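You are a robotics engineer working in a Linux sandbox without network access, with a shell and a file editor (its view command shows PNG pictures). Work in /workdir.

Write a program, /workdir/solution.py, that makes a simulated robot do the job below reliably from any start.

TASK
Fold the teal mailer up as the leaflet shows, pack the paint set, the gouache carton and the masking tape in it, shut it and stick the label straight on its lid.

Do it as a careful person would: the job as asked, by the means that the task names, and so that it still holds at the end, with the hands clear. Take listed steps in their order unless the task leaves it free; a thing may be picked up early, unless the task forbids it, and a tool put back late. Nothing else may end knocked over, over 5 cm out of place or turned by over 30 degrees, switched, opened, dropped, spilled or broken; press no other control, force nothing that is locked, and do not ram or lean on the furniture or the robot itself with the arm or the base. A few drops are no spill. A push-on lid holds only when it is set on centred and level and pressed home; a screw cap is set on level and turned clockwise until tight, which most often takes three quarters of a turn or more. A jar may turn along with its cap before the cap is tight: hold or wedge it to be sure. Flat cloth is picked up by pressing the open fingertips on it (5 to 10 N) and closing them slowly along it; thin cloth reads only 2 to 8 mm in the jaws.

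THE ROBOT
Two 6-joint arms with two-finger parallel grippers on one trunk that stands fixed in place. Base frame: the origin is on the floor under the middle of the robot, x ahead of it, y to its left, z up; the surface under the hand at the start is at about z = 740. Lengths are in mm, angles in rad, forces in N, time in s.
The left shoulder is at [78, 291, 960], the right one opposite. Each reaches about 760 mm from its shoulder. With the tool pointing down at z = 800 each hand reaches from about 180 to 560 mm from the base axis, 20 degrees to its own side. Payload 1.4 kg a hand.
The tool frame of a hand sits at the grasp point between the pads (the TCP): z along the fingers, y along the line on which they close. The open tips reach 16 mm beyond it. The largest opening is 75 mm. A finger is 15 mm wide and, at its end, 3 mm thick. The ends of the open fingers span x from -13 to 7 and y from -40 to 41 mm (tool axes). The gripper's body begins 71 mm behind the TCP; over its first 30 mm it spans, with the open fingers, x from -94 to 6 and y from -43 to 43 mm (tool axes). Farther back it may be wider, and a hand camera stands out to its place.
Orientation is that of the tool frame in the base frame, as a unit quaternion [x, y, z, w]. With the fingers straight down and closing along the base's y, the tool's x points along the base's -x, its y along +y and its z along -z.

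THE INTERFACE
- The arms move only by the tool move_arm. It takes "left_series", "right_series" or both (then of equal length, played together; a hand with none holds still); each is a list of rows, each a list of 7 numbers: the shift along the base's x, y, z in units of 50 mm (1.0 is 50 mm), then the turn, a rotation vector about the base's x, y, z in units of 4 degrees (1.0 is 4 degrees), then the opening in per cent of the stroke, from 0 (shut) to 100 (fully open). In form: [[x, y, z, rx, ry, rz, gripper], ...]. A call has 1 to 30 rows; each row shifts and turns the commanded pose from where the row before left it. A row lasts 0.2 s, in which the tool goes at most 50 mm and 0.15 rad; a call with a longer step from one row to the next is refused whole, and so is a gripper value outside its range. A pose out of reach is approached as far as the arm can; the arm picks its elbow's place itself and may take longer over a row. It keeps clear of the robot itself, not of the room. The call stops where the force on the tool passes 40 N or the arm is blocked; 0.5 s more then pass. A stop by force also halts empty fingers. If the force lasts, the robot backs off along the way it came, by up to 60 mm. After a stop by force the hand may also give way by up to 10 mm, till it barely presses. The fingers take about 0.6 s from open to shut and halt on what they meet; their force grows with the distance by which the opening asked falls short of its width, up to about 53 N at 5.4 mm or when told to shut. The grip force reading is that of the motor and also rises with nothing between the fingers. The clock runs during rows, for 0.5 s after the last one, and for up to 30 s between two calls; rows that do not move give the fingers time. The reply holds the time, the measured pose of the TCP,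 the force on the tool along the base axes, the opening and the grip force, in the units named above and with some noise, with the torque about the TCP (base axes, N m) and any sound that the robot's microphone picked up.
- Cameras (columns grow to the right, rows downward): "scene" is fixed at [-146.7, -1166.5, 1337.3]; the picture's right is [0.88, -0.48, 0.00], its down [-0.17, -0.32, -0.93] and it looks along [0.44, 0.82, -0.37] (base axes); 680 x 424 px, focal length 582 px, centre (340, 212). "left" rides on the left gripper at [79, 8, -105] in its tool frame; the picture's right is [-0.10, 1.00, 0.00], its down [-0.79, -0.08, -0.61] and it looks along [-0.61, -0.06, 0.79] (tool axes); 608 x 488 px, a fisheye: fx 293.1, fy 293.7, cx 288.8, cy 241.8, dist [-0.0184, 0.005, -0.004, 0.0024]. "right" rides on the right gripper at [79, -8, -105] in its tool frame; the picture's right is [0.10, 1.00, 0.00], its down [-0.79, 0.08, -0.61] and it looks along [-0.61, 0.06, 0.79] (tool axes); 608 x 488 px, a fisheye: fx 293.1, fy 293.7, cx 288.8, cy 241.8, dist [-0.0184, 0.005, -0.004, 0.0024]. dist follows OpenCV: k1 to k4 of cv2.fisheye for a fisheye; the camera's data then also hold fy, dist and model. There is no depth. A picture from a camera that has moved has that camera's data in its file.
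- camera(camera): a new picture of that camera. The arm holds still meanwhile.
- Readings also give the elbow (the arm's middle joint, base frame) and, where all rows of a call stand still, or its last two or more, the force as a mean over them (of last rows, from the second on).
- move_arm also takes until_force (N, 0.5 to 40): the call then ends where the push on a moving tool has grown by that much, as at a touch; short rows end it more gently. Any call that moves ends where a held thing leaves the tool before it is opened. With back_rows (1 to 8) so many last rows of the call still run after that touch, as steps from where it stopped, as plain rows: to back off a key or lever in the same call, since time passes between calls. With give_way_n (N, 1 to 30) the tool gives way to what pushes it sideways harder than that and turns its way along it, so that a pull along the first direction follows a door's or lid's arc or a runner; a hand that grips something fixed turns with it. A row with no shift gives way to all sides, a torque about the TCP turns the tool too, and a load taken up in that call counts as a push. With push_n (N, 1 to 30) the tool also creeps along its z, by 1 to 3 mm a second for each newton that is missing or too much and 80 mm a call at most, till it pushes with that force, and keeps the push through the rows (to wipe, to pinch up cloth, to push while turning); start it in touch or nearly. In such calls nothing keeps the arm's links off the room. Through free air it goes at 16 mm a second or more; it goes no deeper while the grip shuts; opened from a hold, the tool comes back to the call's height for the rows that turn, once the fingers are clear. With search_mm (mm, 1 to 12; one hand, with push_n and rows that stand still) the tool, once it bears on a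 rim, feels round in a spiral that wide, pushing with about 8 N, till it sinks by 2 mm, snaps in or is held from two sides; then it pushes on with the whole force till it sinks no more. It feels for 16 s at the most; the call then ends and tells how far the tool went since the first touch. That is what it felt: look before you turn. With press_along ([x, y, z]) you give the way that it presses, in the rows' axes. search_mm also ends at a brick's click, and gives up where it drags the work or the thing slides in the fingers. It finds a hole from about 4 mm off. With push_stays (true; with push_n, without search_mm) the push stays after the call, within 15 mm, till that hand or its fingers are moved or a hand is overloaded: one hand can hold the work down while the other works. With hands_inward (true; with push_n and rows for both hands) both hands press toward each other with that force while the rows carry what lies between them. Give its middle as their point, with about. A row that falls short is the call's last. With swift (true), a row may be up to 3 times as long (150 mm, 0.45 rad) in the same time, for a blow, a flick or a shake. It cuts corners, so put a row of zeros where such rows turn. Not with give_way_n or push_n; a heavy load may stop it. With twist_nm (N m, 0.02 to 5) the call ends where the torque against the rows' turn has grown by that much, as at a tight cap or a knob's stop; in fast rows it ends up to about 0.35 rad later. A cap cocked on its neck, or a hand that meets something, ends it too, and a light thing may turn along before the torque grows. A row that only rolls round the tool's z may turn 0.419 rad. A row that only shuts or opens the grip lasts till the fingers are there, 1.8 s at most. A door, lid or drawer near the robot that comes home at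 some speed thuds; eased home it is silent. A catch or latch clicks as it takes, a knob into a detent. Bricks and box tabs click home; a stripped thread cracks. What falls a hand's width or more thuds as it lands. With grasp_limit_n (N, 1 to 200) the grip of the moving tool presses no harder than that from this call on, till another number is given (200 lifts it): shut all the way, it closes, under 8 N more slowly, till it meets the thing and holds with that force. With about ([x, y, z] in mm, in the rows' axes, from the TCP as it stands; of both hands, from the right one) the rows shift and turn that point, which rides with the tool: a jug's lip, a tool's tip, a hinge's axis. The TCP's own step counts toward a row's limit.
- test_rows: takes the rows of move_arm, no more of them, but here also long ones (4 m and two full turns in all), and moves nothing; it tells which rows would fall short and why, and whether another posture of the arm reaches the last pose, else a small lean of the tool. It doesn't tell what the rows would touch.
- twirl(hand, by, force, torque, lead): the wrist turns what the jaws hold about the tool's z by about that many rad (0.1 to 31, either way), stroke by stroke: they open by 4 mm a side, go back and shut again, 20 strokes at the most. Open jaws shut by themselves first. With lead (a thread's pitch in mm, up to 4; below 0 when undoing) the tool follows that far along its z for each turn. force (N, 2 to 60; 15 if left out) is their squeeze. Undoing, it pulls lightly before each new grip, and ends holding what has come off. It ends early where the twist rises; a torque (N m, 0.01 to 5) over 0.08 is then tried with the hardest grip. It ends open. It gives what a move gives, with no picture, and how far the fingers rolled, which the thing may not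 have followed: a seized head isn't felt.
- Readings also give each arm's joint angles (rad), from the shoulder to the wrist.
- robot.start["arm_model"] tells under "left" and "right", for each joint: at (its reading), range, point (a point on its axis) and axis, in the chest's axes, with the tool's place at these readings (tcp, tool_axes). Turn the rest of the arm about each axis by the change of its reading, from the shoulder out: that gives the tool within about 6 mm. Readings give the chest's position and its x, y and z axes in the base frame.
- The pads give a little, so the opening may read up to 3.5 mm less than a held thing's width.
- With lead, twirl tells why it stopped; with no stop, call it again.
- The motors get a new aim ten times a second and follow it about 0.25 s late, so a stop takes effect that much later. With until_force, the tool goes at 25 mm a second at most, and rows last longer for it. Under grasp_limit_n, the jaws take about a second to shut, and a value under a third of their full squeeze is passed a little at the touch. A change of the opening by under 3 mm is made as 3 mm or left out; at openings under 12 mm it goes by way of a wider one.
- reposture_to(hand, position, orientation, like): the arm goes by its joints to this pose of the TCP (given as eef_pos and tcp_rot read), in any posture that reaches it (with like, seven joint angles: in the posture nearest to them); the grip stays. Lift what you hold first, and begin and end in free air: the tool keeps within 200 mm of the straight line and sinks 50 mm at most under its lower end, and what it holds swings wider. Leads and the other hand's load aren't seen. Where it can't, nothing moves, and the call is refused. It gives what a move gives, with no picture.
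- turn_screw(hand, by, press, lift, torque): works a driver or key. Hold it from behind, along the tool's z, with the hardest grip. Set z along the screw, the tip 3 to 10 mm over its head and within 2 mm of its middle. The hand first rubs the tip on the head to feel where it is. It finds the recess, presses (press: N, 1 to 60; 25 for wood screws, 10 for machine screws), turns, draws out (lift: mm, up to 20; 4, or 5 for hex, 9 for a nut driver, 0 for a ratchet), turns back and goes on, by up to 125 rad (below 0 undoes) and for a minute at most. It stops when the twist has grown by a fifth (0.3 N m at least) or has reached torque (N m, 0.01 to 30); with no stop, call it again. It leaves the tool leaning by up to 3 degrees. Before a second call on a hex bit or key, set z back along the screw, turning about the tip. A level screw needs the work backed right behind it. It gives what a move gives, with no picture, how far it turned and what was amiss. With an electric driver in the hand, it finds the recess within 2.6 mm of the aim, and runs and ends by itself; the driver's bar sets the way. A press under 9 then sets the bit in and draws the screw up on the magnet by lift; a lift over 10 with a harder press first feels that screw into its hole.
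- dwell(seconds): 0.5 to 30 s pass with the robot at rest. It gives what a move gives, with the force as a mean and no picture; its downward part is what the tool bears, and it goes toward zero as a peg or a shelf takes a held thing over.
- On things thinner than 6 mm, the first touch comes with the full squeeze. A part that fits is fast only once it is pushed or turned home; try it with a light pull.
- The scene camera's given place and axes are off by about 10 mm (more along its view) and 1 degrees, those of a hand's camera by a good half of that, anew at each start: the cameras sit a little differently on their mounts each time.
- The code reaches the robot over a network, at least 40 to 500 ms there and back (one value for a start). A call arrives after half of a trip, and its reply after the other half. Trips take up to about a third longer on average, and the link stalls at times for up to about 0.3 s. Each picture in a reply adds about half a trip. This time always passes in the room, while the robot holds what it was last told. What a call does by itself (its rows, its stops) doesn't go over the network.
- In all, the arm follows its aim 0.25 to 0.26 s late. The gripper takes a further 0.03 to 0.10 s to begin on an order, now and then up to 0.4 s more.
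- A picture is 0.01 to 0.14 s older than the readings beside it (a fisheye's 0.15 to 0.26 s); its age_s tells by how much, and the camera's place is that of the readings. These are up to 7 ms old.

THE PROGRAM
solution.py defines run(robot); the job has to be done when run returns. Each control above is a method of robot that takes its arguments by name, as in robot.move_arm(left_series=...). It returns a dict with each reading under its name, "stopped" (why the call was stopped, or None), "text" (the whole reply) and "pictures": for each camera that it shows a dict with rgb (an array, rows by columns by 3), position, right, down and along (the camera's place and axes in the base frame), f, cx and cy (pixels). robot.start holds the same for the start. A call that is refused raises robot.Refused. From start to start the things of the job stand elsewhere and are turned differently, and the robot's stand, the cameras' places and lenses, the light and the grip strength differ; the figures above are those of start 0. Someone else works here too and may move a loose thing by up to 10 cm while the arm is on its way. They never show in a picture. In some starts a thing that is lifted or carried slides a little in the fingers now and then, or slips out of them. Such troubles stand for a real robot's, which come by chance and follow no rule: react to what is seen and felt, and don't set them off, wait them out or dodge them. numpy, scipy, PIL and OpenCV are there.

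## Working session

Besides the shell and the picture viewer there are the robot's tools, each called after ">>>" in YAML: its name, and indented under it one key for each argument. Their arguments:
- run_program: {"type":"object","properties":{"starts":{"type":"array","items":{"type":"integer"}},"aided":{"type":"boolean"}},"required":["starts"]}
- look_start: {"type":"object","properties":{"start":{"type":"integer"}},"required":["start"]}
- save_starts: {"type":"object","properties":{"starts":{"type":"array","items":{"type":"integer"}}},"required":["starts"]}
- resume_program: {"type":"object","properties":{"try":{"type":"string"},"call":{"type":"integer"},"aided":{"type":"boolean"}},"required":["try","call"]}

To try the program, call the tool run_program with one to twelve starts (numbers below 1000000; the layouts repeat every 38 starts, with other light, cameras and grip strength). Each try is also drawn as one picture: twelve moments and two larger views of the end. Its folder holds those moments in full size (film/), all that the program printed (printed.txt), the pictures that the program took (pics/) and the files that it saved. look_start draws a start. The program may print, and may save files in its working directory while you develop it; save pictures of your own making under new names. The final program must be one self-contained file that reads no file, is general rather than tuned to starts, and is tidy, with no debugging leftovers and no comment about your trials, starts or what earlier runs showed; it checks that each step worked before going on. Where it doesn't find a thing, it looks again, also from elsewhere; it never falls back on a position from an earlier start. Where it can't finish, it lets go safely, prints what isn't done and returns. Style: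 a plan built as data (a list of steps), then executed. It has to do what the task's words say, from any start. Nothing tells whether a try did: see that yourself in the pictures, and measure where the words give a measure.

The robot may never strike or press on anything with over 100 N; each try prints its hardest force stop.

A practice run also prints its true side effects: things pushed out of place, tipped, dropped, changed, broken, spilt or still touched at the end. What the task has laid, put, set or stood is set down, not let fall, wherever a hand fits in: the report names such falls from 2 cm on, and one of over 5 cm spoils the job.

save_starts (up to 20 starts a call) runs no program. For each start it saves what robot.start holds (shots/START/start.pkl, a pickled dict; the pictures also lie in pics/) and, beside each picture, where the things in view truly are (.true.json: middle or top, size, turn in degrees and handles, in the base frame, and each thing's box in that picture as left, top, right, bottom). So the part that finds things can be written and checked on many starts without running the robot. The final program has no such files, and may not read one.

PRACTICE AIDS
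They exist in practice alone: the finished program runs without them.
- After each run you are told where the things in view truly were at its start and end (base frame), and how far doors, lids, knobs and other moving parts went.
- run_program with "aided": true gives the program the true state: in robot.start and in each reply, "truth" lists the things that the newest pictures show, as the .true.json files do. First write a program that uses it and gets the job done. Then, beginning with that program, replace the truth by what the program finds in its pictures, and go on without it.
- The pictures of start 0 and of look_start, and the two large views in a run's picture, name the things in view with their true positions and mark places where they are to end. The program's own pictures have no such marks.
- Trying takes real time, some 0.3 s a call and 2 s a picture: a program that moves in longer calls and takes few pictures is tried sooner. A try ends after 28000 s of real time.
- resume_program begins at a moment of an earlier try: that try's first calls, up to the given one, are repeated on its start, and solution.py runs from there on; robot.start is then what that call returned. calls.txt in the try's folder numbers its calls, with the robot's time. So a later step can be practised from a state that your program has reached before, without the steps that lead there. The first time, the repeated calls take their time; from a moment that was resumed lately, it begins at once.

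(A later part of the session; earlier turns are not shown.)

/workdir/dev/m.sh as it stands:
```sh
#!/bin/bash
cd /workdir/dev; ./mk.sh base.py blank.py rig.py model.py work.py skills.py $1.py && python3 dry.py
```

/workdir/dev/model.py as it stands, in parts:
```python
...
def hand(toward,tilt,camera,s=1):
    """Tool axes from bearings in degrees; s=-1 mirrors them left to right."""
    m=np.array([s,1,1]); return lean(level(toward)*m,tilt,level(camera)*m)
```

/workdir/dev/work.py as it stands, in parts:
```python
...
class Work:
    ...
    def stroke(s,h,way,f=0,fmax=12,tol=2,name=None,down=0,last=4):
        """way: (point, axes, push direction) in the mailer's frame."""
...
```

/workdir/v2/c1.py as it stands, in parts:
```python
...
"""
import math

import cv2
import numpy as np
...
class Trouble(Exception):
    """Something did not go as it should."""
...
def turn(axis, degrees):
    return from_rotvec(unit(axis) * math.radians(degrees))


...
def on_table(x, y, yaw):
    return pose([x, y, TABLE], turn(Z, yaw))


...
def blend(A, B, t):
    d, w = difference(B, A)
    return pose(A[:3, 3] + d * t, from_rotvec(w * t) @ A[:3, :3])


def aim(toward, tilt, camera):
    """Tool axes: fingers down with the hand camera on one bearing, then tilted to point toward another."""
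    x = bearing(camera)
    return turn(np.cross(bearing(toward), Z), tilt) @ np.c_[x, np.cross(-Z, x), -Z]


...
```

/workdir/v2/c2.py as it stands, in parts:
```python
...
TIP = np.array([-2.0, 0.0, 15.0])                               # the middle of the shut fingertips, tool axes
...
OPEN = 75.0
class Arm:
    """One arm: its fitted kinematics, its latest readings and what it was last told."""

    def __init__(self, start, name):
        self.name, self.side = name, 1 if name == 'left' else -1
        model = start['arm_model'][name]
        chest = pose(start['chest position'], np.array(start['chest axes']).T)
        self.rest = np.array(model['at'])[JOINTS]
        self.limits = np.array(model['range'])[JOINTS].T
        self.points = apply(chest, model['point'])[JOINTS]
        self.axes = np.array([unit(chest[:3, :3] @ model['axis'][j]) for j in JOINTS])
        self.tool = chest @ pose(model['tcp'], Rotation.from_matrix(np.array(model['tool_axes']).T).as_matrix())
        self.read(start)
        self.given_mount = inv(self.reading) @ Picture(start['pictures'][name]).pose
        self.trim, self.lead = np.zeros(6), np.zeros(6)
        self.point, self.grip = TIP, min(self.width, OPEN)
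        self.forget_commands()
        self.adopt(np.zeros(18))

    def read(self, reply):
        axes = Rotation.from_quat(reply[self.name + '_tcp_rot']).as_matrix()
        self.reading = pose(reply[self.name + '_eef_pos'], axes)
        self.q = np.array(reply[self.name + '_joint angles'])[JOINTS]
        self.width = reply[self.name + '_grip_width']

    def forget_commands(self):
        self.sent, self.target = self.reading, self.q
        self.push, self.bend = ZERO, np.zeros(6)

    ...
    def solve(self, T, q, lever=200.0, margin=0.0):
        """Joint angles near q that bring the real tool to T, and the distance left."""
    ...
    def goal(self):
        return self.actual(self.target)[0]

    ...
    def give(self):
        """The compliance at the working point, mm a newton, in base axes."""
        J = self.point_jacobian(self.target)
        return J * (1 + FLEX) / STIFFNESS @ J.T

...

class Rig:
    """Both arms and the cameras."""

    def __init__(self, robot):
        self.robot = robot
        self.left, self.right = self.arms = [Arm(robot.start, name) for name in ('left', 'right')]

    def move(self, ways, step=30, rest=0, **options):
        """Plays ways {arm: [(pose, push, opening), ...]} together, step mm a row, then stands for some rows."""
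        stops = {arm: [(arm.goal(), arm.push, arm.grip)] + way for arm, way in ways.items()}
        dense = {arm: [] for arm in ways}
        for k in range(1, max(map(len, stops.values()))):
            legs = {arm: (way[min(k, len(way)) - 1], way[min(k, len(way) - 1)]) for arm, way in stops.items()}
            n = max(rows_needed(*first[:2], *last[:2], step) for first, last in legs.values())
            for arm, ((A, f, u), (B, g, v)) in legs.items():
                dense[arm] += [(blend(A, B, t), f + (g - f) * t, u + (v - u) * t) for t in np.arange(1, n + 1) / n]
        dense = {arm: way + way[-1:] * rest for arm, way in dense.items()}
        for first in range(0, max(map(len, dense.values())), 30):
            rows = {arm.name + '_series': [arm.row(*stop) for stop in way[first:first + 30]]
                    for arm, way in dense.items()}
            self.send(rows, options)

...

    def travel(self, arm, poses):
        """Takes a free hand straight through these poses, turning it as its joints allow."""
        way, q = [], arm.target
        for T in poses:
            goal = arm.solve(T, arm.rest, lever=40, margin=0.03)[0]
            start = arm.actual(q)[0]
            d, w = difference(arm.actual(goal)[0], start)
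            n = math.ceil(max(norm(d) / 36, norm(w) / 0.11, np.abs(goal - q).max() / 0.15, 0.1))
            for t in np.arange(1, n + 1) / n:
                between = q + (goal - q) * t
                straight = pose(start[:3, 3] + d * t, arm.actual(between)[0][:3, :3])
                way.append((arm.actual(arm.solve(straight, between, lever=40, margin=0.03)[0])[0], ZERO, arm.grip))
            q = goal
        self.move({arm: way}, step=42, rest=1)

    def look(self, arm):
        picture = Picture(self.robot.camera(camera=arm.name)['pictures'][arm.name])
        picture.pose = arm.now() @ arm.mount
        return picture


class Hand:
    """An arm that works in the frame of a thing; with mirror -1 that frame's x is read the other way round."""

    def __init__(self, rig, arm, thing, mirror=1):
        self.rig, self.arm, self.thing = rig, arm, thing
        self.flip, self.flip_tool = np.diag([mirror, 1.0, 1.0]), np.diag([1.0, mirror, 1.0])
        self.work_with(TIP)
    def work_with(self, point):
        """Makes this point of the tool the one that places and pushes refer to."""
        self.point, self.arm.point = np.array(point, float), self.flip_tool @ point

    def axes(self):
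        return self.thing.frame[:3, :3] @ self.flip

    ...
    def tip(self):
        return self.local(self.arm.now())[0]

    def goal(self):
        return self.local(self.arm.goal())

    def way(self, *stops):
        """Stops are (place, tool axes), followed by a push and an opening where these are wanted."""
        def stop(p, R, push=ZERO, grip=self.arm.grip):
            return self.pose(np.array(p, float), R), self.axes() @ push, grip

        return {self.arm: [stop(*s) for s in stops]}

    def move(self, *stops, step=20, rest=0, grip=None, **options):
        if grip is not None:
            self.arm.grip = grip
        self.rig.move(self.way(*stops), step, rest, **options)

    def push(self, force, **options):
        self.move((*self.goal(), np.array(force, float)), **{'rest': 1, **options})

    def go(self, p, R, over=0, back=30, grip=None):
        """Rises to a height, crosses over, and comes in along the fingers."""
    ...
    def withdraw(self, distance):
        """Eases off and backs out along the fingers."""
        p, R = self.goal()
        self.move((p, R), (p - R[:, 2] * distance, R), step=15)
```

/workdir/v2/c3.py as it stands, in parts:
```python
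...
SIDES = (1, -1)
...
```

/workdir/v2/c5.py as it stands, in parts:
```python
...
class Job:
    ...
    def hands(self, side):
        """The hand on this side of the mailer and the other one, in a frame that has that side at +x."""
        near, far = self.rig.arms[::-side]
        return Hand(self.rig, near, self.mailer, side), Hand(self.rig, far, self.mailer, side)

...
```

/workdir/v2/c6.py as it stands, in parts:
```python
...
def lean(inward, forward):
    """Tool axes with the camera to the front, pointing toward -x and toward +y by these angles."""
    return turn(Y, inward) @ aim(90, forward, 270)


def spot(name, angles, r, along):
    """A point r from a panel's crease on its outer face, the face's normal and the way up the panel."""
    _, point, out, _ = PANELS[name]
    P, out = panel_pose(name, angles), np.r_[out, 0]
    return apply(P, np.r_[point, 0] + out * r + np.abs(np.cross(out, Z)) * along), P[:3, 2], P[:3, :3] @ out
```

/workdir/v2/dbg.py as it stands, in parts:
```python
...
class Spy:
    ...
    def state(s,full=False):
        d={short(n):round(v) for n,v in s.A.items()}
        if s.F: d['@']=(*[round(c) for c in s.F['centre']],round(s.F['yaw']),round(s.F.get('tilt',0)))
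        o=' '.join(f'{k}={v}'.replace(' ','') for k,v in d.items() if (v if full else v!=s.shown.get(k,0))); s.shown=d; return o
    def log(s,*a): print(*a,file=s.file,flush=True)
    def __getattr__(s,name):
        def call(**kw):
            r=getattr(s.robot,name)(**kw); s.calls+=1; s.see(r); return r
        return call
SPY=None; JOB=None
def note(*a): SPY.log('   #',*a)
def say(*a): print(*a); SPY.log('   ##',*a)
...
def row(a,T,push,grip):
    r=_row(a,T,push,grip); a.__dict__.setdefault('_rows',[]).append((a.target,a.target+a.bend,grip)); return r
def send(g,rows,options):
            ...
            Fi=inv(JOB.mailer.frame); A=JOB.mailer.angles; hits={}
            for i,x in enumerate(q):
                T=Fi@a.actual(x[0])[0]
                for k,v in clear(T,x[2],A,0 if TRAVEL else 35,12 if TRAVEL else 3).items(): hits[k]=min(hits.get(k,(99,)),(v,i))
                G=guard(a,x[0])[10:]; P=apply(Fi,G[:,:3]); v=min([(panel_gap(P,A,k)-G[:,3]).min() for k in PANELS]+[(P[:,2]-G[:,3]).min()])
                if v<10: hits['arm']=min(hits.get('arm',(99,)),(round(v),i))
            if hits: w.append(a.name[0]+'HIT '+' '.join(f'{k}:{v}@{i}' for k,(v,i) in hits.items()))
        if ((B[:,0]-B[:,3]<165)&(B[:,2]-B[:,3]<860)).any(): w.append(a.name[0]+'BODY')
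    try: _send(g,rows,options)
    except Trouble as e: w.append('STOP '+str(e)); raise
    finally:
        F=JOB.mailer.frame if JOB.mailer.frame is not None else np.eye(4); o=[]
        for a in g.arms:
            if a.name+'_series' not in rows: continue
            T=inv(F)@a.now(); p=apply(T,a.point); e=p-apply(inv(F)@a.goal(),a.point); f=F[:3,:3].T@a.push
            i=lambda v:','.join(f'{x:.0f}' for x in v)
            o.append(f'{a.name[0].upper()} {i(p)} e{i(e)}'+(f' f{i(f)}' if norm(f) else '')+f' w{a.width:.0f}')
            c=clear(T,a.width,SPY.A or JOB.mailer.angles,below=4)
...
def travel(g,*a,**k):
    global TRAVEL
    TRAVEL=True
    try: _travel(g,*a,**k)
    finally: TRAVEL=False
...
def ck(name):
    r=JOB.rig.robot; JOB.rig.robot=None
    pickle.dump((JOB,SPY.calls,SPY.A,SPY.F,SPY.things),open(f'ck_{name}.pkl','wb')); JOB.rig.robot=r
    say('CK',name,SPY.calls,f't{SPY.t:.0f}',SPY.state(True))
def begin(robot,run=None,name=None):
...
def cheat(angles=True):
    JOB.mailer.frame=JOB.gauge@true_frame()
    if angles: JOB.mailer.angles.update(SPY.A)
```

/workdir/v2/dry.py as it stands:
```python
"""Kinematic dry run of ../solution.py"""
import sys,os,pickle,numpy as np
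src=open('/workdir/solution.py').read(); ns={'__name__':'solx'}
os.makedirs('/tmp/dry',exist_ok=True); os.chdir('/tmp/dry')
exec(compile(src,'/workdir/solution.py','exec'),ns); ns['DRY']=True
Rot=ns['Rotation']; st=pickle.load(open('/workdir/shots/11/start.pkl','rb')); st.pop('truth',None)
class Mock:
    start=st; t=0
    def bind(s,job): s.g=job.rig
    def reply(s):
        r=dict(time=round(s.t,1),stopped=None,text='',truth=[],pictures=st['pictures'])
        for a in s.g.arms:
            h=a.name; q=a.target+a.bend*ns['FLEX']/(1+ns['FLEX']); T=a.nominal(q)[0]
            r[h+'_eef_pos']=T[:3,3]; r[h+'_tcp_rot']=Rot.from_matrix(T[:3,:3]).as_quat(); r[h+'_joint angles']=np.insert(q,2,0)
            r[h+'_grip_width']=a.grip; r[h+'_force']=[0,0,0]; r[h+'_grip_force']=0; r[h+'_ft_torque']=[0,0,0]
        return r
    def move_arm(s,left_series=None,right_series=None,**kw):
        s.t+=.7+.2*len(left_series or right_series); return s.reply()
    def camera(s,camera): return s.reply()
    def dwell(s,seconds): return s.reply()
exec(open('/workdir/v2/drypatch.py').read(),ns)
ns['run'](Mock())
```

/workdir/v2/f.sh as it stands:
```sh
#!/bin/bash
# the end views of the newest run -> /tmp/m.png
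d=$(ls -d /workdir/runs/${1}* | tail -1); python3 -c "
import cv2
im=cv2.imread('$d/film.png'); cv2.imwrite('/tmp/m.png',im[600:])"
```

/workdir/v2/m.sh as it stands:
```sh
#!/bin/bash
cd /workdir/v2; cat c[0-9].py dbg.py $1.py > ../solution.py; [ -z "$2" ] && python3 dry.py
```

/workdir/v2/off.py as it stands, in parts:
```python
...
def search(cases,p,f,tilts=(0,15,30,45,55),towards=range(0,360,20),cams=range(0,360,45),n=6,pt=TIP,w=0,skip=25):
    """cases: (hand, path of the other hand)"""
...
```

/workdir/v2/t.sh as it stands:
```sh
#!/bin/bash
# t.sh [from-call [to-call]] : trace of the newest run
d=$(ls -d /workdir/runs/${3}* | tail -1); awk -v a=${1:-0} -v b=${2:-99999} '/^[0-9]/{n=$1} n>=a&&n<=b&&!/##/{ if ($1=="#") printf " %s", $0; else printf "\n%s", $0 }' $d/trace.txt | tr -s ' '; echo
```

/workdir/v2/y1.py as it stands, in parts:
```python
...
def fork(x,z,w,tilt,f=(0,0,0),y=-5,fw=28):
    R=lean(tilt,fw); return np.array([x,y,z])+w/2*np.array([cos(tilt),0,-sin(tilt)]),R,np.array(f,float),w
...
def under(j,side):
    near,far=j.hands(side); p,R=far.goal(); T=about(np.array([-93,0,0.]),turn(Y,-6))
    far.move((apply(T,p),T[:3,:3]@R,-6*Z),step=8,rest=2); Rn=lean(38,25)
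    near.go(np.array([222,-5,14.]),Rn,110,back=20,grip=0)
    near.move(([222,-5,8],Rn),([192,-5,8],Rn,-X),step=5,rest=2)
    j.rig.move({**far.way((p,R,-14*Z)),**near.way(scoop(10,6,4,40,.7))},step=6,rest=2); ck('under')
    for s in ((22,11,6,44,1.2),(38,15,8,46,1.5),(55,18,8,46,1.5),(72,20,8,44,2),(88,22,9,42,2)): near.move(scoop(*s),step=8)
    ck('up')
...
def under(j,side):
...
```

```bash
cd /workdir/v2; cat >> y1.py <<'E'
def roll(j,side):
    near,far=j.hands(side); R=lean(0,28)
    for s in ((70,80,45,36,(-2,0,-1)),(58,68,53,32,(-2.5,0,-2)),(52,58,48,24,(-3,0,-3)),(53,45,43,14,(-3,0,-4)),(57,33,38,6,(-3,0,-4)),(63,22,32,2,(-3,0,-4)),(68,13,30,0,(-2,0,-3))):
        near.move(fork(*s),step=5,rest=1)
    near.move(([90,-5,13],R,-2*Z),grip=0,rest=5); ck('shut')
    near.move(([88,-5,13],R),grip=36,rest=2); near.withdraw(70); near.move(([90,-5,72],R),grip=0,rest=3)
    near.move(([90,-5,62],R,-2*Z),([90,-5,62],R,-8*Z),rest=2); near.move(([90,-5,62],R),([90,-15,78],R)); ck('latched')
WALL=np.array([90,-5,28.]); WR=lean(0,25)
def clamp(j,side):
    h,_=j.hands(side); h.go(WALL,WR,back=50,grip=40); h.move((WALL,WR),grip=0,rest=4); h.push(-12*Z)
def shove(j,hand,end):
    m=j.mailer; p,R=hand.goal(); start=m.frame; stops=[]
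    for t in np.linspace(0,1,5):
        m.frame=blend(start,end,t); stops+=hand.way((p,R,-Z))[hand.arm]
    j.rig.move({hand.arm:stops},step=12,rest=2); hand.push(-12*Z)
def let_go(h,w=36,d=70): h.move(h.goal(),step=8); h.move(h.goal(),grip=w,rest=3); h.withdraw(d)
E
cat > x19.py <<'E'
exec(open('/workdir/v2/y1.py').read())
def experiment(robot):
    j=begin(robot,'088','pressed'); cheat(); h,L=j.hands(1)
    clamp(j,-1); L,h=j.hands(-1); let_go(h,30); h.go(np.array([-200,-20,130.]),lean(-25,10),back=0); shove(j,L,on_table(410,90,-90)); ck('moved')
    under(j,1); roll(j,1)
E
./m.sh x19 >/dev/null; grep 'GAP\|JOI\|BODY\|HIT' /tmp/dry/trace.txt; true
```

```text
250 R 90,-5,13 e0,0,0 f0,0,-2 w0 !FEr |  rHIT FEr:0@0
```

>>> resume_program:
  try: "088_start11"
  call: 222
  aided: true

```text
start 11: the program ran to its end; ended at 530 s after 25 calls; force stops 0; side effects: pc mailer right side is still touched; pc mailer right inner is still touched; pc mailer left side is still touched; pc mailer left inner is still touched; picture: runs/089_start11/film.png
truly, at the start (base frame, mm): teal mailer middle [424.0, 25.0, 741.0], turned -67.0 degrees; paint set middle [518.0, 330.0, 750.0], turned 20.0 degrees; teal mailer inside top [428.0, 27.0, 743.0], turned -67.0 degrees; gouache carton middle [405.0, 340.0, 751.0], turned 161.0 degrees; masking tape middle [441.0, 507.0, 749.0], turned 161.0 degrees; label middle [473.0, -305.0, 815.0], turned -85.0 degrees; teal mailer left inner wall middle [353.0, 193.0, 741.0], turned to 0.0 degrees (shut 90.0, open 0.0); sienna watercolour pan middle [393.0, -558.0, 752.0], turned -91.0 degrees; teal mailer left wall top middle [365.0, 165.0, 741.0], turned to 0.0 degrees (shut 90.0, open 0.0); teal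 mailer left outer wall middle [377.0, 136.0, 741.0], turned to -0.0 degrees (shut 90.0, open 0.0); lime watercolour pan middle [457.0, -557.0, 752.0], turned -84.0 degrees; rose watercolour pan middle [393.0, -603.0, 752.0], turned -90.0 degrees; teal mailer left front ear middle [303.0, 98.0, 741.0], turned to -0.0 degrees (shut 90.0, open 0.0); label feeder middle [523.0, -301.0, 777.0], turned -85.0 degrees; teal mailer left back ear middle [455.0, 163.0, 741.0], turned to 0.0 degrees (shut 90.0, open 0.0); grey watercolour pan middle [457.0, -605.0, 752.0], turned -93.0 degrees
truly, at the end (base frame, mm): teal mailer middle [411.0, 87.0, 743.0], turned -90.0 degrees; paint set middle [518.0, 330.0, 750.0], turned 20.0 degrees; gouache carton middle [405.0, 340.0, 751.0], turned 161.0 degrees; masking tape middle [441.0, 507.0, 749.0], turned 161.0 degrees; label middle [473.0, -305.0, 815.0], turned -85.0 degrees; teal mailer left inner wall middle [411.0, 174.0, 771.0], turned to 95.0 degrees (shut 90.0, open 0.0); teal mailer left outer wall middle [411.0, 181.0, 770.0], turned to 89.6 degrees (shut 90.0, open 0.0); teal mailer left wall top middle [411.0, 178.0, 798.0], turned to 85.5 degrees (shut 90.0, open 0.0); teal mailer right inner wall middle [411.0, 21.0, 778.0], turned to 34.3 degrees (shut 90.0, open 0.0); teal mailer right wall top middle [411.0, -2.0, 797.0], turned to 99.4 degrees (shut 90.0, open 0.0); teal mailer right outer wall middle [411.0, -6.0, 771.0], turned to 90.4 degrees (shut 90.0, open 0.0); teal mailer left front ear middle [380.0, 177.0, 768.0], turned to 89.5 degrees (shut 90.0, open 0.0); teal mailer right front ear middle [380.0, -3.0, 768.0], turned to 90.1 degrees (shut 90.0, open 0.0); teal mailer left back ear middle [444.0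, 177.0, 770.0], turned to 89.5 degrees (shut 90.0, open 0.0); teal mailer right back ear middle [443.0, -3.0, 770.0], turned to 90.0 degrees (shut 90.0, open 0.0); teal mailer front wall middle [355.0, 87.0, 769.0], turned to 91.3 degrees (shut 90.0, open 0.0)
truly, parts that move: teal mailer left inner wall turns from 90 (shut) to 0 (open) degrees: 0 at the start, 0 to 100.7 on the way, 95 at the end; teal mailer left wall top turns from 90 (shut) to 0 (open) degrees: 0 at the start, 0 to 85.9 on the way, 85.5 at the end; teal mailer left outer wall turns from 90 (shut) to 0 (open) degrees: -0 at the start, -0 to 90.3 on the way, 89.6 at the end; teal mailer left front ear turns from 90 (shut) to 0 (open) degrees: -0 at the start, -0 to 89.8 on the way, 89.5 at the end; teal mailer left back ear turns from 90 (shut) to 0 (open) degrees: 0 at the start, 0 to 89.8 on the way, 89.5 at the end; teal mailer right back ear turns from 90 (shut) to 0 (open) degrees: 88.3 at the start, 84.6 to 90.1 on the way, 90 at the end; teal mailer right outer wall turns from 90 (shut) to 0 (open) degrees: 0.1 at the start, -0.9 to 90.5 on the way, 90.4 at the end; teal mailer right front ear turns from 90 (shut) to 0 (open) degrees: 90.6 at the start, 90.1 to 90.6 on the way, 90.1 at the end
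CK moved 232 t504 Il=95 Tl=86 Ol=90 FEl=90 BEl=90 FEr=90 fr=91 ba=88 li=-15 BEr=85 fl=-1 @=(406,83,743,-90,1)
CK under 237 t514 Il=95 Tl=86 Ol=90 FEl=90 BEl=90 FEr=90 fr=91 ba=88 Or=7 li=-15 BEr=85 Tr=6 Ir=5 fl=-1 @=(408,87,743,-90,1)
CK up 242 t521 Il=95 Tl=86 Ol=90 FEl=90 BEl=90 FEr=90 fr=91 ba=88 Or=90 li=-15 BEr=90 Tr=18 Ir=12 fl=-1 @=(408,87,743,-90,1)
TROUBLE a move was cut short: stopped in row 5 (right hand): the held thing left the tool; the commanded pose is now the measured one
END 247 t530 Il=95 Tl=86 Ol=90 FEl=90 BEl=90 FEr=90 fr=91 ba=88 Or=90 li=-15 BEr=90 Tr=99 Ir=34 fl=-1 @=(411,87,743,-90,1) [247]
```

```bash
cd /workdir/v2; ./t.sh | cut -c1-200
```

```text
223 L -90,-24,73 e-0,2,0 w40 | BEl=90
224 L -89,-3,30 e1,2,2 w40 | 
225 L -86,-1,31 e4,4,3 w9 !Tl,Ol,Il | Il=95
226 L -84,-1,32 e6,4,4 f0,0,-12 w9 !Tl,Il,Ol | 
227 R 94,24,10 e5,-2,-5 w3 !BEr,FEr | Tl=86 FEr=90 @=(409,25,742,-92,0)
228 R 94,24,10 e5,-2,-5 w30 | BEr=85
229 R 90,-12,73 e-1,0,-1 w30 | 
230 R 201,-22,130 e1,-2,-0 w30 | li=-15 @=(409,26,742,-92,0)
231 L -84,-2,31 e6,3,3 f0,0,-1 w9 !Tl,Il,Ol | @=(407,83,743,-90,1)
232 L -82,-0,32 e8,5,4 f0,0,-12 w9 !Ol,Tl,Il | @=(406,83,743,-90,1)
233 L -85,-1,32 e7,4,3 f0,0,-6 w9 !Tl,Ol,Il | @=(407,84,751,-90,6)
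234 R 234,-16,26 e0,-3,-3 w0 | 
235 R 222,-6,14 e-0,-1,-2 w0 | 
236 R 206,-4,5 e10,1,-5 w0 | Or=-1 @=(407,85,750,-90,6)
237 L -84,1,33 e6,6,5 f0,0,-14 w9 !Tl,Il,Ol R 201,-4,7 e5,1,-4 f-0,-0,1 w0 | Or=7 Tr=6 Ir=5 @=(408,87,743,-90,1)
238 R 185,-2,41 e2,3,1 f-1,-0,1 w0 | Or=18 Tr=12 Ir=11
239 R 159,-3,70 e-1,2,2 f-1,-0,1 w0 | Or=40 Tr=9 Ir=7 @=(408,87,744,-90,1)
240 R 136,-4,84 e-1,1,-1 f-1,-0,0 w0 | Or=60 BEr=86 Tr=6 Ir=5 @=(408,87,744,-90,2)
241 R 105,-7,95 e-4,-2,1 f-2,-0,-0 w0 | Or=82 BEr=89 @=(408,87,744,-90,1)
242 R 84,-4,90 e3,1,-4 f-2,-0,-1 w0 | Or=90 BEr=90 Tr=18 Ir=12 @=(408,87,743,-90,1)
243 R 85,-5,70 e-3,0,3 f-2,-0,-1 w45 | Tr=46
244 R 75,-4,58 e-5,1,4 f-2,-0,-2 w53 | Tr=69 Ir=11 @=(408,88,742,-90,0)
245 R 75,-5,47 e1,0,-1 f-3,-0,-3 w48 | Tl=85 Tr=89
246 R 76,-5,40 e2,0,0 f-3,-0,-4 w42 | Tl=86 Tr=100 Ir=18 @=(408,88,741,-90,0)
247 R 79,-2,34 e0,0,0 w37 | Tr=99 Ir=34 @=(411,87,743,-90,1) STOP a move was cut short: stopped in row 5 (right hand): the held thing left the tool; the commanded pose is now the measured one
```

```bash
cd /workdir/v2; cat > x19.py <<'E'
exec(open('/workdir/v2/y1.py').read())
def experiment(robot):
    j=begin(robot,'089','up'); near,far=j.hands(1)
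    for s in ((70,80,45,36,(-2,0,-1)),(58,68,53,32,(-2.5,0,-2)),(52,58,48,24,(-3,0,-3)),(53,45,43,14,(-3,0,-4)),(57,33,38,6,(-3,0,-4))):
        try: near.move(fork(*s),step=5,rest=1)
        except Trouble as e: say(SPY.last['text'][:400])
        say(SPY.last['left_force'],SPY.last['left_eef_pos'],SPY.last['right_force'])
    for _ in range(2):
        r=robot.move_arm(left_series=[[0,0,.2,0,0,0,0]]*2); say(r['left_force'],r['left_eef_pos'])
E
./m.sh x19 n
```

```text
(no output)
```

>>> resume_program:
  try: "089_start11"
  call: 242
  aided: true

```text
start 11: the program ran to its end; ended at 532 s after 7 calls; force stops 0; side effects: pc mailer right side is still touched; pc mailer right inner is still touched; pc mailer left side is still touched; pc mailer left inner is still touched; picture: runs/090_start11/film.png
truly, at the start (base frame, mm): teal mailer middle [424.0, 25.0, 741.0], turned -67.0 degrees; paint set middle [518.0, 330.0, 750.0], turned 20.0 degrees; teal mailer inside top [428.0, 27.0, 743.0], turned -67.0 degrees; gouache carton middle [405.0, 340.0, 751.0], turned 161.0 degrees; masking tape middle [441.0, 507.0, 749.0], turned 161.0 degrees; label middle [473.0, -305.0, 815.0], turned -85.0 degrees; teal mailer left inner wall middle [353.0, 193.0, 741.0], turned to 0.0 degrees (shut 90.0, open 0.0); sienna watercolour pan middle [393.0, -558.0, 752.0], turned -91.0 degrees; teal mailer left wall top middle [365.0, 165.0, 741.0], turned to 0.0 degrees (shut 90.0, open 0.0); teal mailer left outer wall middle [377.0, 136.0, 741.0], turned to -0.0 degrees (shut 90.0, open 0.0); lime watercolour pan middle [457.0, -557.0, 752.0], turned -84.0 degrees; rose watercolour pan middle [393.0, -603.0, 752.0], turned -90.0 degrees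; teal mailer left front ear middle [303.0, 98.0, 741.0], turned to -0.0 degrees (shut 90.0, open 0.0); label feeder middle [523.0, -301.0, 777.0], turned -85.0 degrees; teal mailer left back ear middle [455.0, 163.0, 741.0], turned to 0.0 degrees (shut 90.0, open 0.0); grey watercolour pan middle [457.0, -605.0, 752.0], turned -93.0 degrees
truly, at the end (base frame, mm): teal mailer middle [397.0, 96.0, 766.0], turned -89.0 degrees; paint set middle [518.0, 330.0, 750.0], turned 20.0 degrees; teal mailer inside top [402.0, 96.0, 767.0], turned -89.0 degrees; gouache carton middle [405.0, 340.0, 751.0], turned 161.0 degrees; masking tape middle [441.0, 507.0, 749.0], turned 161.0 degrees; label middle [473.0, -305.0, 815.0], turned -85.0 degrees; teal mailer right inner wall middle [399.0, 22.0, 794.0], turned to 49.8 degrees (shut 90.0, open 0.0); teal mailer left inner wall middle [398.0, 182.0, 797.0], turned to 95.2 degrees (shut 90.0, open 0.0); teal mailer left outer wall middle [398.0, 188.0, 797.0], turned to 89.6 degrees (shut 90.0, open 0.0); teal mailer left wall top middle [399.0, 184.0, 824.0], turned to 85.3 degrees (shut 90.0, open 0.0); teal mailer right outer wall middle [400.0, 2.0, 790.0], turned to 90.4 degrees (shut 90.0, open 0.0); teal mailer left front ear middle [367.0, 184.0, 796.0], turned to 89.5 degrees (shut 90.0, open 0.0); teal mailer right front ear middle [368.0, 5.0, 790.0], turned to 89.9 degrees (shut 90.0, open 0.0); teal mailer right wall top middle [401.0, 4.0, 817.0], turned to 99.0 degrees (shut 90.0, open 0.0); teal mailer right back ear middle [432.0, 5.0, 789.0], turned to 89.9 degrees (shut 90.0, open 0.0); teal mailer front wall middle [343.0, 94.0, 795.0], turned to 91.3 degrees (shut 90.0, open 0.0)
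truly, parts that move: teal mailer left inner wall turns from 90 (shut) to 0 (open) degrees: 0 at the start, 0 to 95.4 on the way, 95.2 at the end; teal mailer left wall top turns from 90 (shut) to 0 (open) degrees: 0 at the start, 0 to 85.9 on the way, 85.3 at the end; teal mailer left outer wall turns from 90 (shut) to 0 (open) degrees: -0 at the start, -0 to 90.3 on the way, 89.6 at the end; teal mailer left front ear turns from 90 (shut) to 0 (open) degrees: -0 at the start, -0 to 89.8 on the way, 89.5 at the end; teal mailer left back ear turns from 90 (shut) to 0 (open) degrees: 0 at the start, 0 to 0 on the way, 0 at the end; teal mailer right back ear turns from 90 (shut) to 0 (open) degrees: 88.3 at the start, 84.6 to 90.1 on the way, 89.9 at the end; teal mailer right outer wall turns from 90 (shut) to 0 (open) degrees: 0.1 at the start, -0.9 to 90.5 on the way, 90.4 at the end; teal mailer right front ear turns from 90 (shut) to 0 (open) degrees: 90.6 at the start, 89.9 to 90.6 on the way, 89.9 at the end
[-0.5, 0.4, 14.8] [397.0, 172.8, 782.7] [0.3, -1.9, 2.6]
[0.6, 0.2, 15.4] [397.0, 172.8, 782.7] [-1.4, -3.0, 1.3]
[0.4, -0.6, 14.0] [397.0, 172.8, 782.7] [-0.4, -3.8, 3.3]
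[-1.1, -1.0, 13.2] [397.0, 172.9, 782.7] [-0.7, -4.3, 3.8]
time: 530.4
left_eef_pos: [403.3, 172.5, 786.4]
left_tcp_rot: [0.005, 0.97, -0.009, 0.242]
left_force: [1.2, -0.3, 0.2]
left_ft_torque: [0.09, -0.04, 0.08]
left_grip_width: 8.6
left_grip_force: 52.6
left_joint angles: [0.389, 0.398, 0.0, 2.227, 0.052, 1.733, 0.34]
left_elbow: [173.0, 254.0, 1203.2]
right_eef_pos: [398.0, 13.8, 788.3]
right_tcp_rot: [0.013, 0.967, 0.05, 0.248]
right_force: [0.0, 0.
[1.2, -0.3, 0.2] [403.3, 172.5, 786.4] [0.0, 0.5, -0.9]
[-0.8, -0.8, -3.9] [393.4, 178.6, 793.7]
[-0.5, 0.0, -2.3] [391.2, 179.4, 813.2]
END 247 t530 Il=95 Tl=86 Ol=90 FEl=90 BEl=90 FEr=90 fr=91 ba=88 Or=90 li=-15 BEr=90 Tr=99 Ir=34 fl=-1 @=(411,87,743,-90,1) [247]
```

```bash
cd /workdir/v2; python3 - <<'E'
s=open('c2.py').read()
a=s.index("        dense = {arm: way + way[-1:] * rest"); b=s.index("    def travel(self")
s=s[:a]+'''        self.play({arm: way + way[-1:] * rest for arm, way in dense.items()}, options)

    def play(self, ways, options):
        """Sends ways with one stop a row. A panel that springs out of open jaws halts both arms; they go on from there."""
        while any(ways.values()):
            standing = {arm: [(arm.goal(), arm.push, arm.grip)] for arm in self.arms}
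            halt = self.send({arm.name + '_series': [arm.row(*stop) for stop in way[:30]]
                              for arm, way in ways.items()}, options)
            if halt:
                self.move({**standing, **{arm: [way[halt - 1]] for arm, way in ways.items()}}, step=10)
            ways = {arm: way[halt or 30:] for arm, way in ways.items()}

    def send(self, rows, options):
        """Plays rows; gives the number of the row in which a harmless halt came, if one did."""
        reply = self.robot.move_arm(**rows, **options)
        stopped, self.clicks = reply['stopped'], self.clicks + reply['text'].count('click')
        for arm in self.arms:
            arm.read(reply)
            if stopped or arm.name + ' hand out of reach' in reply['text']:
                arm.forget_commands()
        halt = re.search(r'row (\\d+) \\((\\w+) hand\\): the held thing left', stopped or '')
        if halt and not getattr(self, halt[2]).holding:
            return int(halt[1])
        if stopped or 'out of reach' in reply['text']:
            raise Trouble(f"a move was cut short: {stopped or 'out of reach'}")

'''+s[b:]
s=s.replace("        self.robot = robot\n","        self.robot, self.clicks = robot, 0\n").replace("class Rig:\n    \"\"\"Both arms and the cameras.\"\"\"\n","class Rig:\n    \"\"\"Both arms and the cameras.\"\"\"\n    clicks = 0\n")
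s=s.replace("        self.point, self.grip = TIP, min(self.width, OPEN)","        self.point, self.grip, self.holding = TIP, min(self.width, OPEN), False")
s=s.replace('''what it was last told."""\n''','''what it was last told."""\n    holding = False\n''')
open('c2.py','w').write(s)
s=open('c1.py').read().replace("import math\n","import math\nimport re\n"); open('c1.py','w').write(s)
s=open('dbg.py').read().replace("    try: _send(g,rows,options)\n","    try:\n        r=_send(g,rows,options)\n        if r: w.append(f'HALT{r}')\n        return r\n"); open('dbg.py','w').write(s)
E
cat >> y1.py <<'E'
def topgrip(j,side):
    A=j.mailer.angles; _,h=j.hands(-side); p,n,up=spot('flap',A,18,-30); R=aim(0,25,180); Rx=turn(X,A['back']+A['lid']+A.get('flap',0)-90)
    R=turn(X,max(-8,A['back']+A['lid']-90))@R
    h.go(p+n*1.5,R,260,back=50,grip=60); h.move((p+n*1.5,R),grip=0,rest=5)
    A['lid']=90-A['back']; A['flap']=0; q=spot('flap',A,18,-30)[0]-1.5*Y
    h.move((q,aim(0,25,180)),step=8,rest=1); h.push(-8*Z)
def wing(j,side,top=172):
    near,far=j.hands(side); A=j.mailer.angles; near.work_with(TIP)
    def at(b,f=0):
        p,n,up=spot(('wing',1),{**A,('wing',1):b},32,111.7+66)
        return p-n*np.interp(b,[0,60],[14,6]),lean(np.interp(b,[30,160],[40,28]),np.interp(b,[20,140],[15,42])),n*f
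    p,R,_=at(-20); near.go(p+[40,0,0],R,150,back=0,grip=0)
    near.move((p,R),*[at(b,np.interp(b,[0,170],[2,4])) for b in np.linspace(0,top,8)],step=10,rest=2); note(SPY.state(True))
    p,R,_=at(120); near.move(at(top),at(150),at(120),at(85),(at(85)[0]+[50,-10,20],R),step=12,rest=1); A['wing',side]=90
E
cat > x19.py <<'E'
exec(open('/workdir/v2/y1.py').read())
def experiment(robot):
    j=begin(robot,'089','up'); roll(j,1); h,L=j.hands(1); h.go(np.array([200,-20,130.]),lean(25,10),back=0); let_go(j.hands(-1)[0],40,70); cheat(); j.mailer.angles.update({(k,s):90 for s in SIDES for k in ('outer','top','inner')}); ck('tray')
    topgrip(j,-1); ck('t1'); wing(j,1); ck('w1')
E
./m.sh x19 >/dev/null; grep 'GAP\|JOI\|BODY\|HIT\|Trace\|TROU' /tmp/dry/trace.txt; true
```

```text
250 R 90,-5,13 e0,0,0 f0,0,-2 w0 !FEr |  rHIT FEr:0@0
257 L -90,-5,28 e0,0,0 w0 !Tl,FEl,Il |  lHIT Tl:0@0 Il:2@0 Ol:2@0
261 L -30,96,177 e0,0,0 w60 |  lJOINT3
262 L -30,96,177 e0,0,0 w0 !fl |  lJOINT3 lHIT fl:2@0
263 L -30,58,184 e0,0,0 w0 !fl |  lHIT fl:0@3
264 L -30,58,184 e0,0,0 f0,0,-8 w0 !fl |  lHIT fl:1@0
```

```bash
cd /workdir/v2; python3 - <<'E'
s=open('y1.py').read()
a=s.index("def topgrip"); b=s.index("def wing(")
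s=s[:a]+'''def topgrip(j,side):
    A=j.mailer.angles; _,h=j.hands(-side); p,n,up=spot('flap',A,18,-30); R=aim(0,25,180)
    h.go(p+n*1.5,R,260,back=50,grip=60); h.move((p+n*1.5,R),grip=0,rest=5)
    A['lid']=80-A['back']; A['flap']=10; q=spot('flap',A,18,-30)[0]-1.5*Y
    h.move((q,R),step=8,rest=1); h.push(-8*spot('lid',A,50,0)[2])
'''+s[b:]
open('y1.py','w').write(s)
E
./m.sh x19 >/dev/null; grep 'GAP\|JOI\|BODY\|HIT\|Trace\|TROU' /tmp/dry/trace.txt; true
```

```text
250 R 90,-5,13 e0,0,0 f0,0,-2 w0 !FEr |  rHIT FEr:0@0
257 L -90,-5,28 e0,0,0 w0 !Tl,FEl,Il |  lHIT Tl:0@0 Il:2@0 Ol:2@0
262 L -30,97,178 e0,0,0 w0 !fl |  lHIT fl:3@0
263 L -30,77,182 e0,0,0 w0 !fl |  lHIT fl:1@1
264 L -30,77,182 e0,0,0 f-0,-1,-8 w0 !fl |  lHIT fl:1@0
```

>>> resume_program:
  try: "089_start11"
  call: 242
  aided: true

```text
start 11: the program ran to its end; ended at 578 s after 26 calls; force stops 0; side effects: pc mailer flap is still touched; picture: runs/091_start11/film.png
truly, at the start (base frame, mm): teal mailer middle [424.0, 25.0, 741.0], turned -67.0 degrees; paint set middle [518.0, 330.0, 750.0], turned 20.0 degrees; teal mailer inside top [428.0, 27.0, 743.0], turned -67.0 degrees; gouache carton middle [405.0, 340.0, 751.0], turned 161.0 degrees; masking tape middle [441.0, 507.0, 749.0], turned 161.0 degrees; label middle [473.0, -305.0, 815.0], turned -85.0 degrees; teal mailer left inner wall middle [353.0, 193.0, 741.0], turned to 0.0 degrees (shut 90.0, open 0.0); sienna watercolour pan middle [393.0, -558.0, 752.0], turned -91.0 degrees; teal mailer left wall top middle [365.0, 165.0, 741.0], turned to 0.0 degrees (shut 90.0, open 0.0); teal mailer left outer wall middle [377.0, 136.0, 741.0], turned to -0.0 degrees (shut 90.0, open 0.0); lime watercolour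 pan middle [457.0, -557.0, 752.0], turned -84.0 degrees; rose watercolour pan middle [393.0, -603.0, 752.0], turned -90.0 degrees; teal mailer left front ear middle [303.0, 98.0, 741.0], turned to -0.0 degrees (shut 90.0, open 0.0); label feeder middle [523.0, -301.0, 777.0], turned -85.0 degrees; teal mailer left back ear middle [455.0, 163.0, 741.0], turned to 0.0 degrees (shut 90.0, open 0.0); grey watercolour pan middle [457.0, -605.0, 752.0], turned -93.0 degrees
truly, at the end (base frame, mm): teal mailer middle [420.0, 97.0, 741.0], turned -88.0 degrees; paint set middle [518.0, 330.0, 750.0], turned 20.0 degrees; teal mailer inside top [424.0, 97.0, 743.0], turned -88.0 degrees; gouache carton middle [405.0, 340.0, 751.0], turned 161.0 degrees; masking tape middle [441.0, 507.0, 749.0], turned 161.0 degrees; label middle [473.0, -305.0, 815.0], turned -85.0 degrees; teal mailer tuck flap middle [486.0, 99.0, 930.0], turned to 5.8 degrees (shut 90.0, open 0.0); teal mailer right lid wing middle [467.0, 8.0, 854.0], turned to 63.2 degrees (shut 90.0, open 0.0); teal mailer lid middle [481.0, 99.0, 851.0], turned to -6.6 degrees (shut 90.0, open 0.0); teal mailer left lid wing middle [477.0, 201.0, 852.0], turned to 0.2 degrees (shut 90.0, open 0.0); teal mailer right wall top middle [424.0, 7.0, 797.0], turned to 82.7 degrees (shut 90.0, open 0.0); teal mailer right outer wall middle [424.0, 3.0, 769.0], turned to 89.5 degrees (shut 90.0, open 0.0); teal mailer right inner wall middle [423.0, 10.0, 770.0], turned to 96.5 degrees (shut 90.0, open 0.0); teal mailer right front ear middle [392.0, 6.0, 767.0], turned to 89.5 degrees (shut 90.0, open 0.0); teal mailer right back ear middle [455.0, 8.0, 767.0], turned to 89.5 degrees (shut 90.0, open 0.0); teal mailer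 left wall top middle [417.0, 187.0, 797.0], turned to 85.4 degrees (shut 90.0, open 0.0)
truly, parts that move: teal mailer left inner wall turns from 90 (shut) to 0 (open) degrees: 0 at the start, 0 to 95.1 on the way, 93.9 at the end; teal mailer left wall top turns from 90 (shut) to 0 (open) degrees: 0 at the start, 0 to 85.9 on the way, 85.4 at the end; teal mailer left outer wall turns from 90 (shut) to 0 (open) degrees: -0 at the start, -0 to 89.9 on the way, 89.5 at the end; teal mailer left front ear turns from 90 (shut) to 0 (open) degrees: -0 at the start, -0 to 89.5 on the way, 89.5 at the end; teal mailer left back ear turns from 90 (shut) to 0 (open) degrees: 0 at the start, 0 to 89.5 on the way, 89.5 at the end; teal mailer right inner wall turns from 90 (shut) to 0 (open) degrees: 11.8 at the start, 10.8 to 107.7 on the way, 96.5 at the end; teal mailer right wall top turns from 90 (shut) to 0 (open) degrees: 18.2 at the start, 18.2 to 99.5 on the way, 82.7 at the end; teal mailer right outer wall turns from 90 (shut) to 0 (open) degrees: 90.5 at the start, 89.5 to 90.5 on the way, 89.5 at the end
CK shut 251 t538 Il=95 Tl=86 Ol=90 FEl=90 BEl=90 FEr=90 fr=91 ba=88 Or=90 li=-15 BEr=90 Tr=72 Ir=108 fl=-1 @=(410,89,741,-90,0)
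CK latched 256 t546 Il=95 Tl=86 Ol=90 FEl=90 BEl=90 FEr=90 fr=91 ba=88 Or=90 li=-15 BEr=90 Tr=83 Ir=96 fl=-1 @=(410,89,742,-90,0)
CK tray 260 t554 Il=94 Tl=85 Ol=90 FEl=90 BEl=90 FEr=90 fr=91 ba=89 Or=90 li=-15 BEr=90 Tr=83 Ir=96 fl=-1 @=(410,89,741,-90,0)
CK t1 265 t567 Il=94 Tl=85 Ol=90 FEl=90 BEl=90 FEr=90 fr=91 ba=91 Or=90 li=-5 BEr=90 Tr=83 Ir=96 fl=3 @=(418,88,741,-89,0)
CK w1 268 t578 Il=94 Tl=85 Ol=90 FEl=90 BEl=90 FEr=90 fr=91 ba=91 Or=90 li=-7 BEr=90 Tr=83 Wr=63 Ir=96 fl=6 @=(420,97,741,-88,0)
END 268 t578 Il=94 Tl=85 Ol=90 FEl=90 BEl=90 FEr=90 fr=91 ba=91 Or=90 li=-7 BEr=90 Tr=83 Wr=63 Ir=96 fl=6 @=(420,97,741,-88,0) [247]
```

```bash
cd /workdir/v2; ./t.sh 246 | cut -c1-200; ./f.sh
```

```text
246 R 75,-5,41 e2,0,1 f-3,-0,-4 w42 | Tr=100 Ir=18 @=(408,88,741,-90,0)
247 R 79,-3,34 e0,0,0 w37 | Tl=86 Tr=99 Ir=34 @=(411,87,743,-90,1) HALT5
248 L -85,2,32 e5,7,4 f0,0,-14 w9 !Tl,Il,Ol R 76,-3,32 e1,2,1 f-3,-0,-4 w37 !Or | Ir=35 @=(410,88,741,-90,0)
249 R 79,-4,23 e0,1,2 f-3,-0,-4 w32 !Or,Tr | Ir=50
250 R 80,-4,15 e-3,1,2 f-2,-0,-3 w30 !Or,Tr,FEr | Ir=58
251 R 91,-3,16 e1,2,3 f0,0,-2 w9 !Or,Ir,Tr | Tr=72 Ir=108 @=(410,89,741,-90,0)
252 R 85,-4,16 e-3,1,3 w36 | Tr=79 Ir=100 @=(410,89,742,-90,0)
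253 R 86,-41,73 e-2,-3,-2 w36 | Tr=80 Ir=99
254 R 86,-6,71 e-4,-1,-1 w0 | heard: click, click
255 R 85,-9,65 e-5,-4,3 f0,0,-8 w0 | Tr=83 Ir=96 @=(410,89,741,-90,0)
256 R 88,-19,74 e-2,-4,-4 w0 | @=(410,89,742,-90,0)
257 R 199,-23,128 e-1,-3,-2 w0 | ba=89
258 L -88,-0,30 e2,5,2 w9 !Tl,Ol,Il | 
259 L -88,-1,29 e2,4,1 w40 | Il=94 Tl=85 @=(410,89,741,-90,0)
260 L -90,-42,88 e-0,-8,-4 w40 | 
261 L -54,84,218 e-3,-9,-7 w60 | 
262 L -31,86,176 e-1,-7,-3 w60 | 
263 L -31,84,175 e-1,-9,-4 w2 !fl | li=-11 fl=11 @=(419,88,742,-90,0)
264 L -30,69,178 e-0,-7,-4 w2 !fl | ba=90 li=-6 fl=5 @=(420,88,742,-90,1)
265 L -32,66,178 e-2,-10,-4 f-0,-1,-8 w2 !fl | ba=91 li=-5 fl=3 @=(418,88,741,-89,0)
266 R 144,91,114 e-3,-3,-3 w0 | 
267 R 77,64,117 e26,7,-6 f-1,4,-1 w0 !Wr,li | Wr=118 fl=6 @=(420,97,743,-88,1) # Il=94 Tl=85 Ol=90 FEl=90 BEl=90 FEr=90 fr=91 ba=91 Or=90 li=-5 BEr=90 Tr=83 Wr=118 Ir=96 fl=6 @=(420,97,743,-88,1)
268 R 138,24,143 e-4,-4,-4 w0 | li=-7 Wr=63 @=(420,97,741,-88,0)
```

View /tmp/m.png

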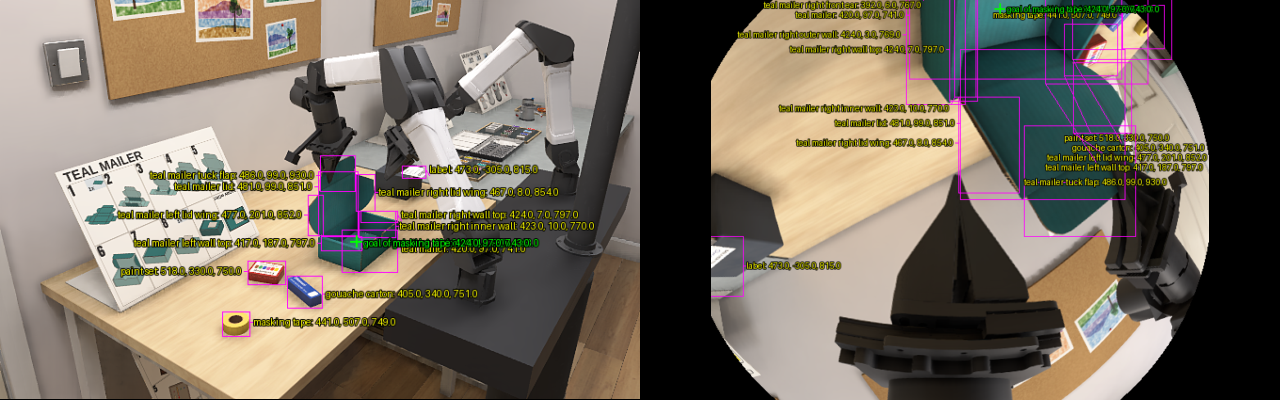

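```bash
cd /workdir/v2; python3 - <<'E'
s=open('c2.py').read()
old=s[s.index("        for arm in self.arms:\n            arm.read(reply)\n            if stopped or"):s.index("        halt = re.search")]
s=s.replace(old,'''        for arm in self.arms:
            before = arm.reading
            arm.read(reply)
            if stopped or arm.name + ' hand out of reach' in reply['text']:
                arm.forget_commands()
                arm.sent, arm.adrift = arm.reading if arm.name + '_series' in rows else before, True
''')
s=s.replace('''        self.move({arm: way}, step=42, rest=1)
''','''        self.move({arm: way}, step=42, rest=1)
        if arm.adrift:
            self.anchor(arm)

    def anchor(self, arm):
        """After a stop the commanded pose is only roughly known; this sets it outright."""
        try:
            arm.read(self.robot.reposture_to(
                hand=arm.name, position=arm.sent[:3, 3].tolist(), like=np.insert(arm.q, 2, 0).tolist(),
                orientation=Rotation.from_matrix(arm.sent[:3, :3]).as_quat().tolist()))
            arm.adrift = False
        except self.robot.Refused:
            pass
''')
s=s.replace("    holding = False\n","    holding = adrift = False\n")
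open('c2.py','w').write(s)
s=open('dbg.py').read().replace("    def __getattr__(s,name):\n","    def __getattr__(s,name):\n        if name=='Refused': return s.robot.Refused\n"); open('dbg.py','w').write(s)
s=open('dry.py').read().replace("    def dwell(","    Refused=KeyError\n    def reposture_to(s,**k): return s.reply()\n    def dwell("); open('dry.py','w').write(s)
s=open('y1.py').read()
a=s.index("def wing(")
s=s[:a].replace("h.push(-8*spot('lid',A,50,0)[2])","h.push(-12*spot('lid',A,50,0)[2])")+'''def stroke(hand,stops,force,most):
    forces=np.array([force,0.])
    for k,(p,n,u,R) in enumerate(stops+stops[-1:]*3):
        hand.move((p,R,forces@[n,u]),step=8); lag=np.array([n,u])@(p-hand.tip()); ways=np.array([n,u])@hand.axes().T; note(forces,lag)
        if k>=len(stops)-1 and (lag[0]<1.5 or forces[0]==most): break
        forces+=np.clip(.8*np.linalg.solve(ways@hand.arm.give()@ways.T,lag),-2,3)
        forces[0]=np.clip(forces[0],0,most); forces[1]=np.clip(forces[1],-.4*forces[0],.4*forces[0])
def wing(j,side,top=172):
    near,far=j.hands(side); A=j.mailer.angles; near.work_with(TIP)
    def at(b):
        p,n,up=spot(('wing',1),{**A,('wing',1):b},35,111.7+66)
        return p-n*np.interp(b,[0,60,130,170],[10,4,4,0]),n,up,lean(np.interp(b,[30,160],[40,28]),np.interp(b,[20,140],[15,42]))
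    p,n,_,R=at(0); near.go(p-n*12+[40,0,0],R,150,back=0,grip=0); near.move((p-n*12,R))
    stroke(near,[at(b) for b in (10,35,60,85,110,130,150,top)],2,6)
    near.move(*[at(b)[::3] for b in (top,150,120,85)],(at(85)[0]+[50,-10,20],at(85)[3]),step=12,rest=1); A['wing',side]=90
'''
open('y1.py','w').write(s)
E
cat > x19.py <<'E'
exec(open('/workdir/v2/y1.py').read())
def experiment(robot):
    j=begin(robot,'091','tray'); h,L=j.hands(1)
    for a in j.rig.arms: a.adrift=True
    h.go(np.array([200,-20,140.]),lean(25,10),back=0); h.move((np.array([200,-20,150.]),lean(25,10)),rest=1)
    topgrip(j,-1); ck('t1'); wing(j,1); ck('w1')
E
./m.sh x19 >/dev/null; grep 'GAP\|JOI\|BODY\|HIT\|Trace\|TROU' /tmp/dry/trace.txt; true
```

```text
267 L -30,93,179 e0,0,0 w0 !fl |  lHIT fl:3@0
268 L -30,76,182 e0,0,0 w0 !fl |  lHIT fl:0@0
269 L -30,76,182 e0,0,0 f-0,-2,-12 w0 !fl |  lHIT fl:1@0
```

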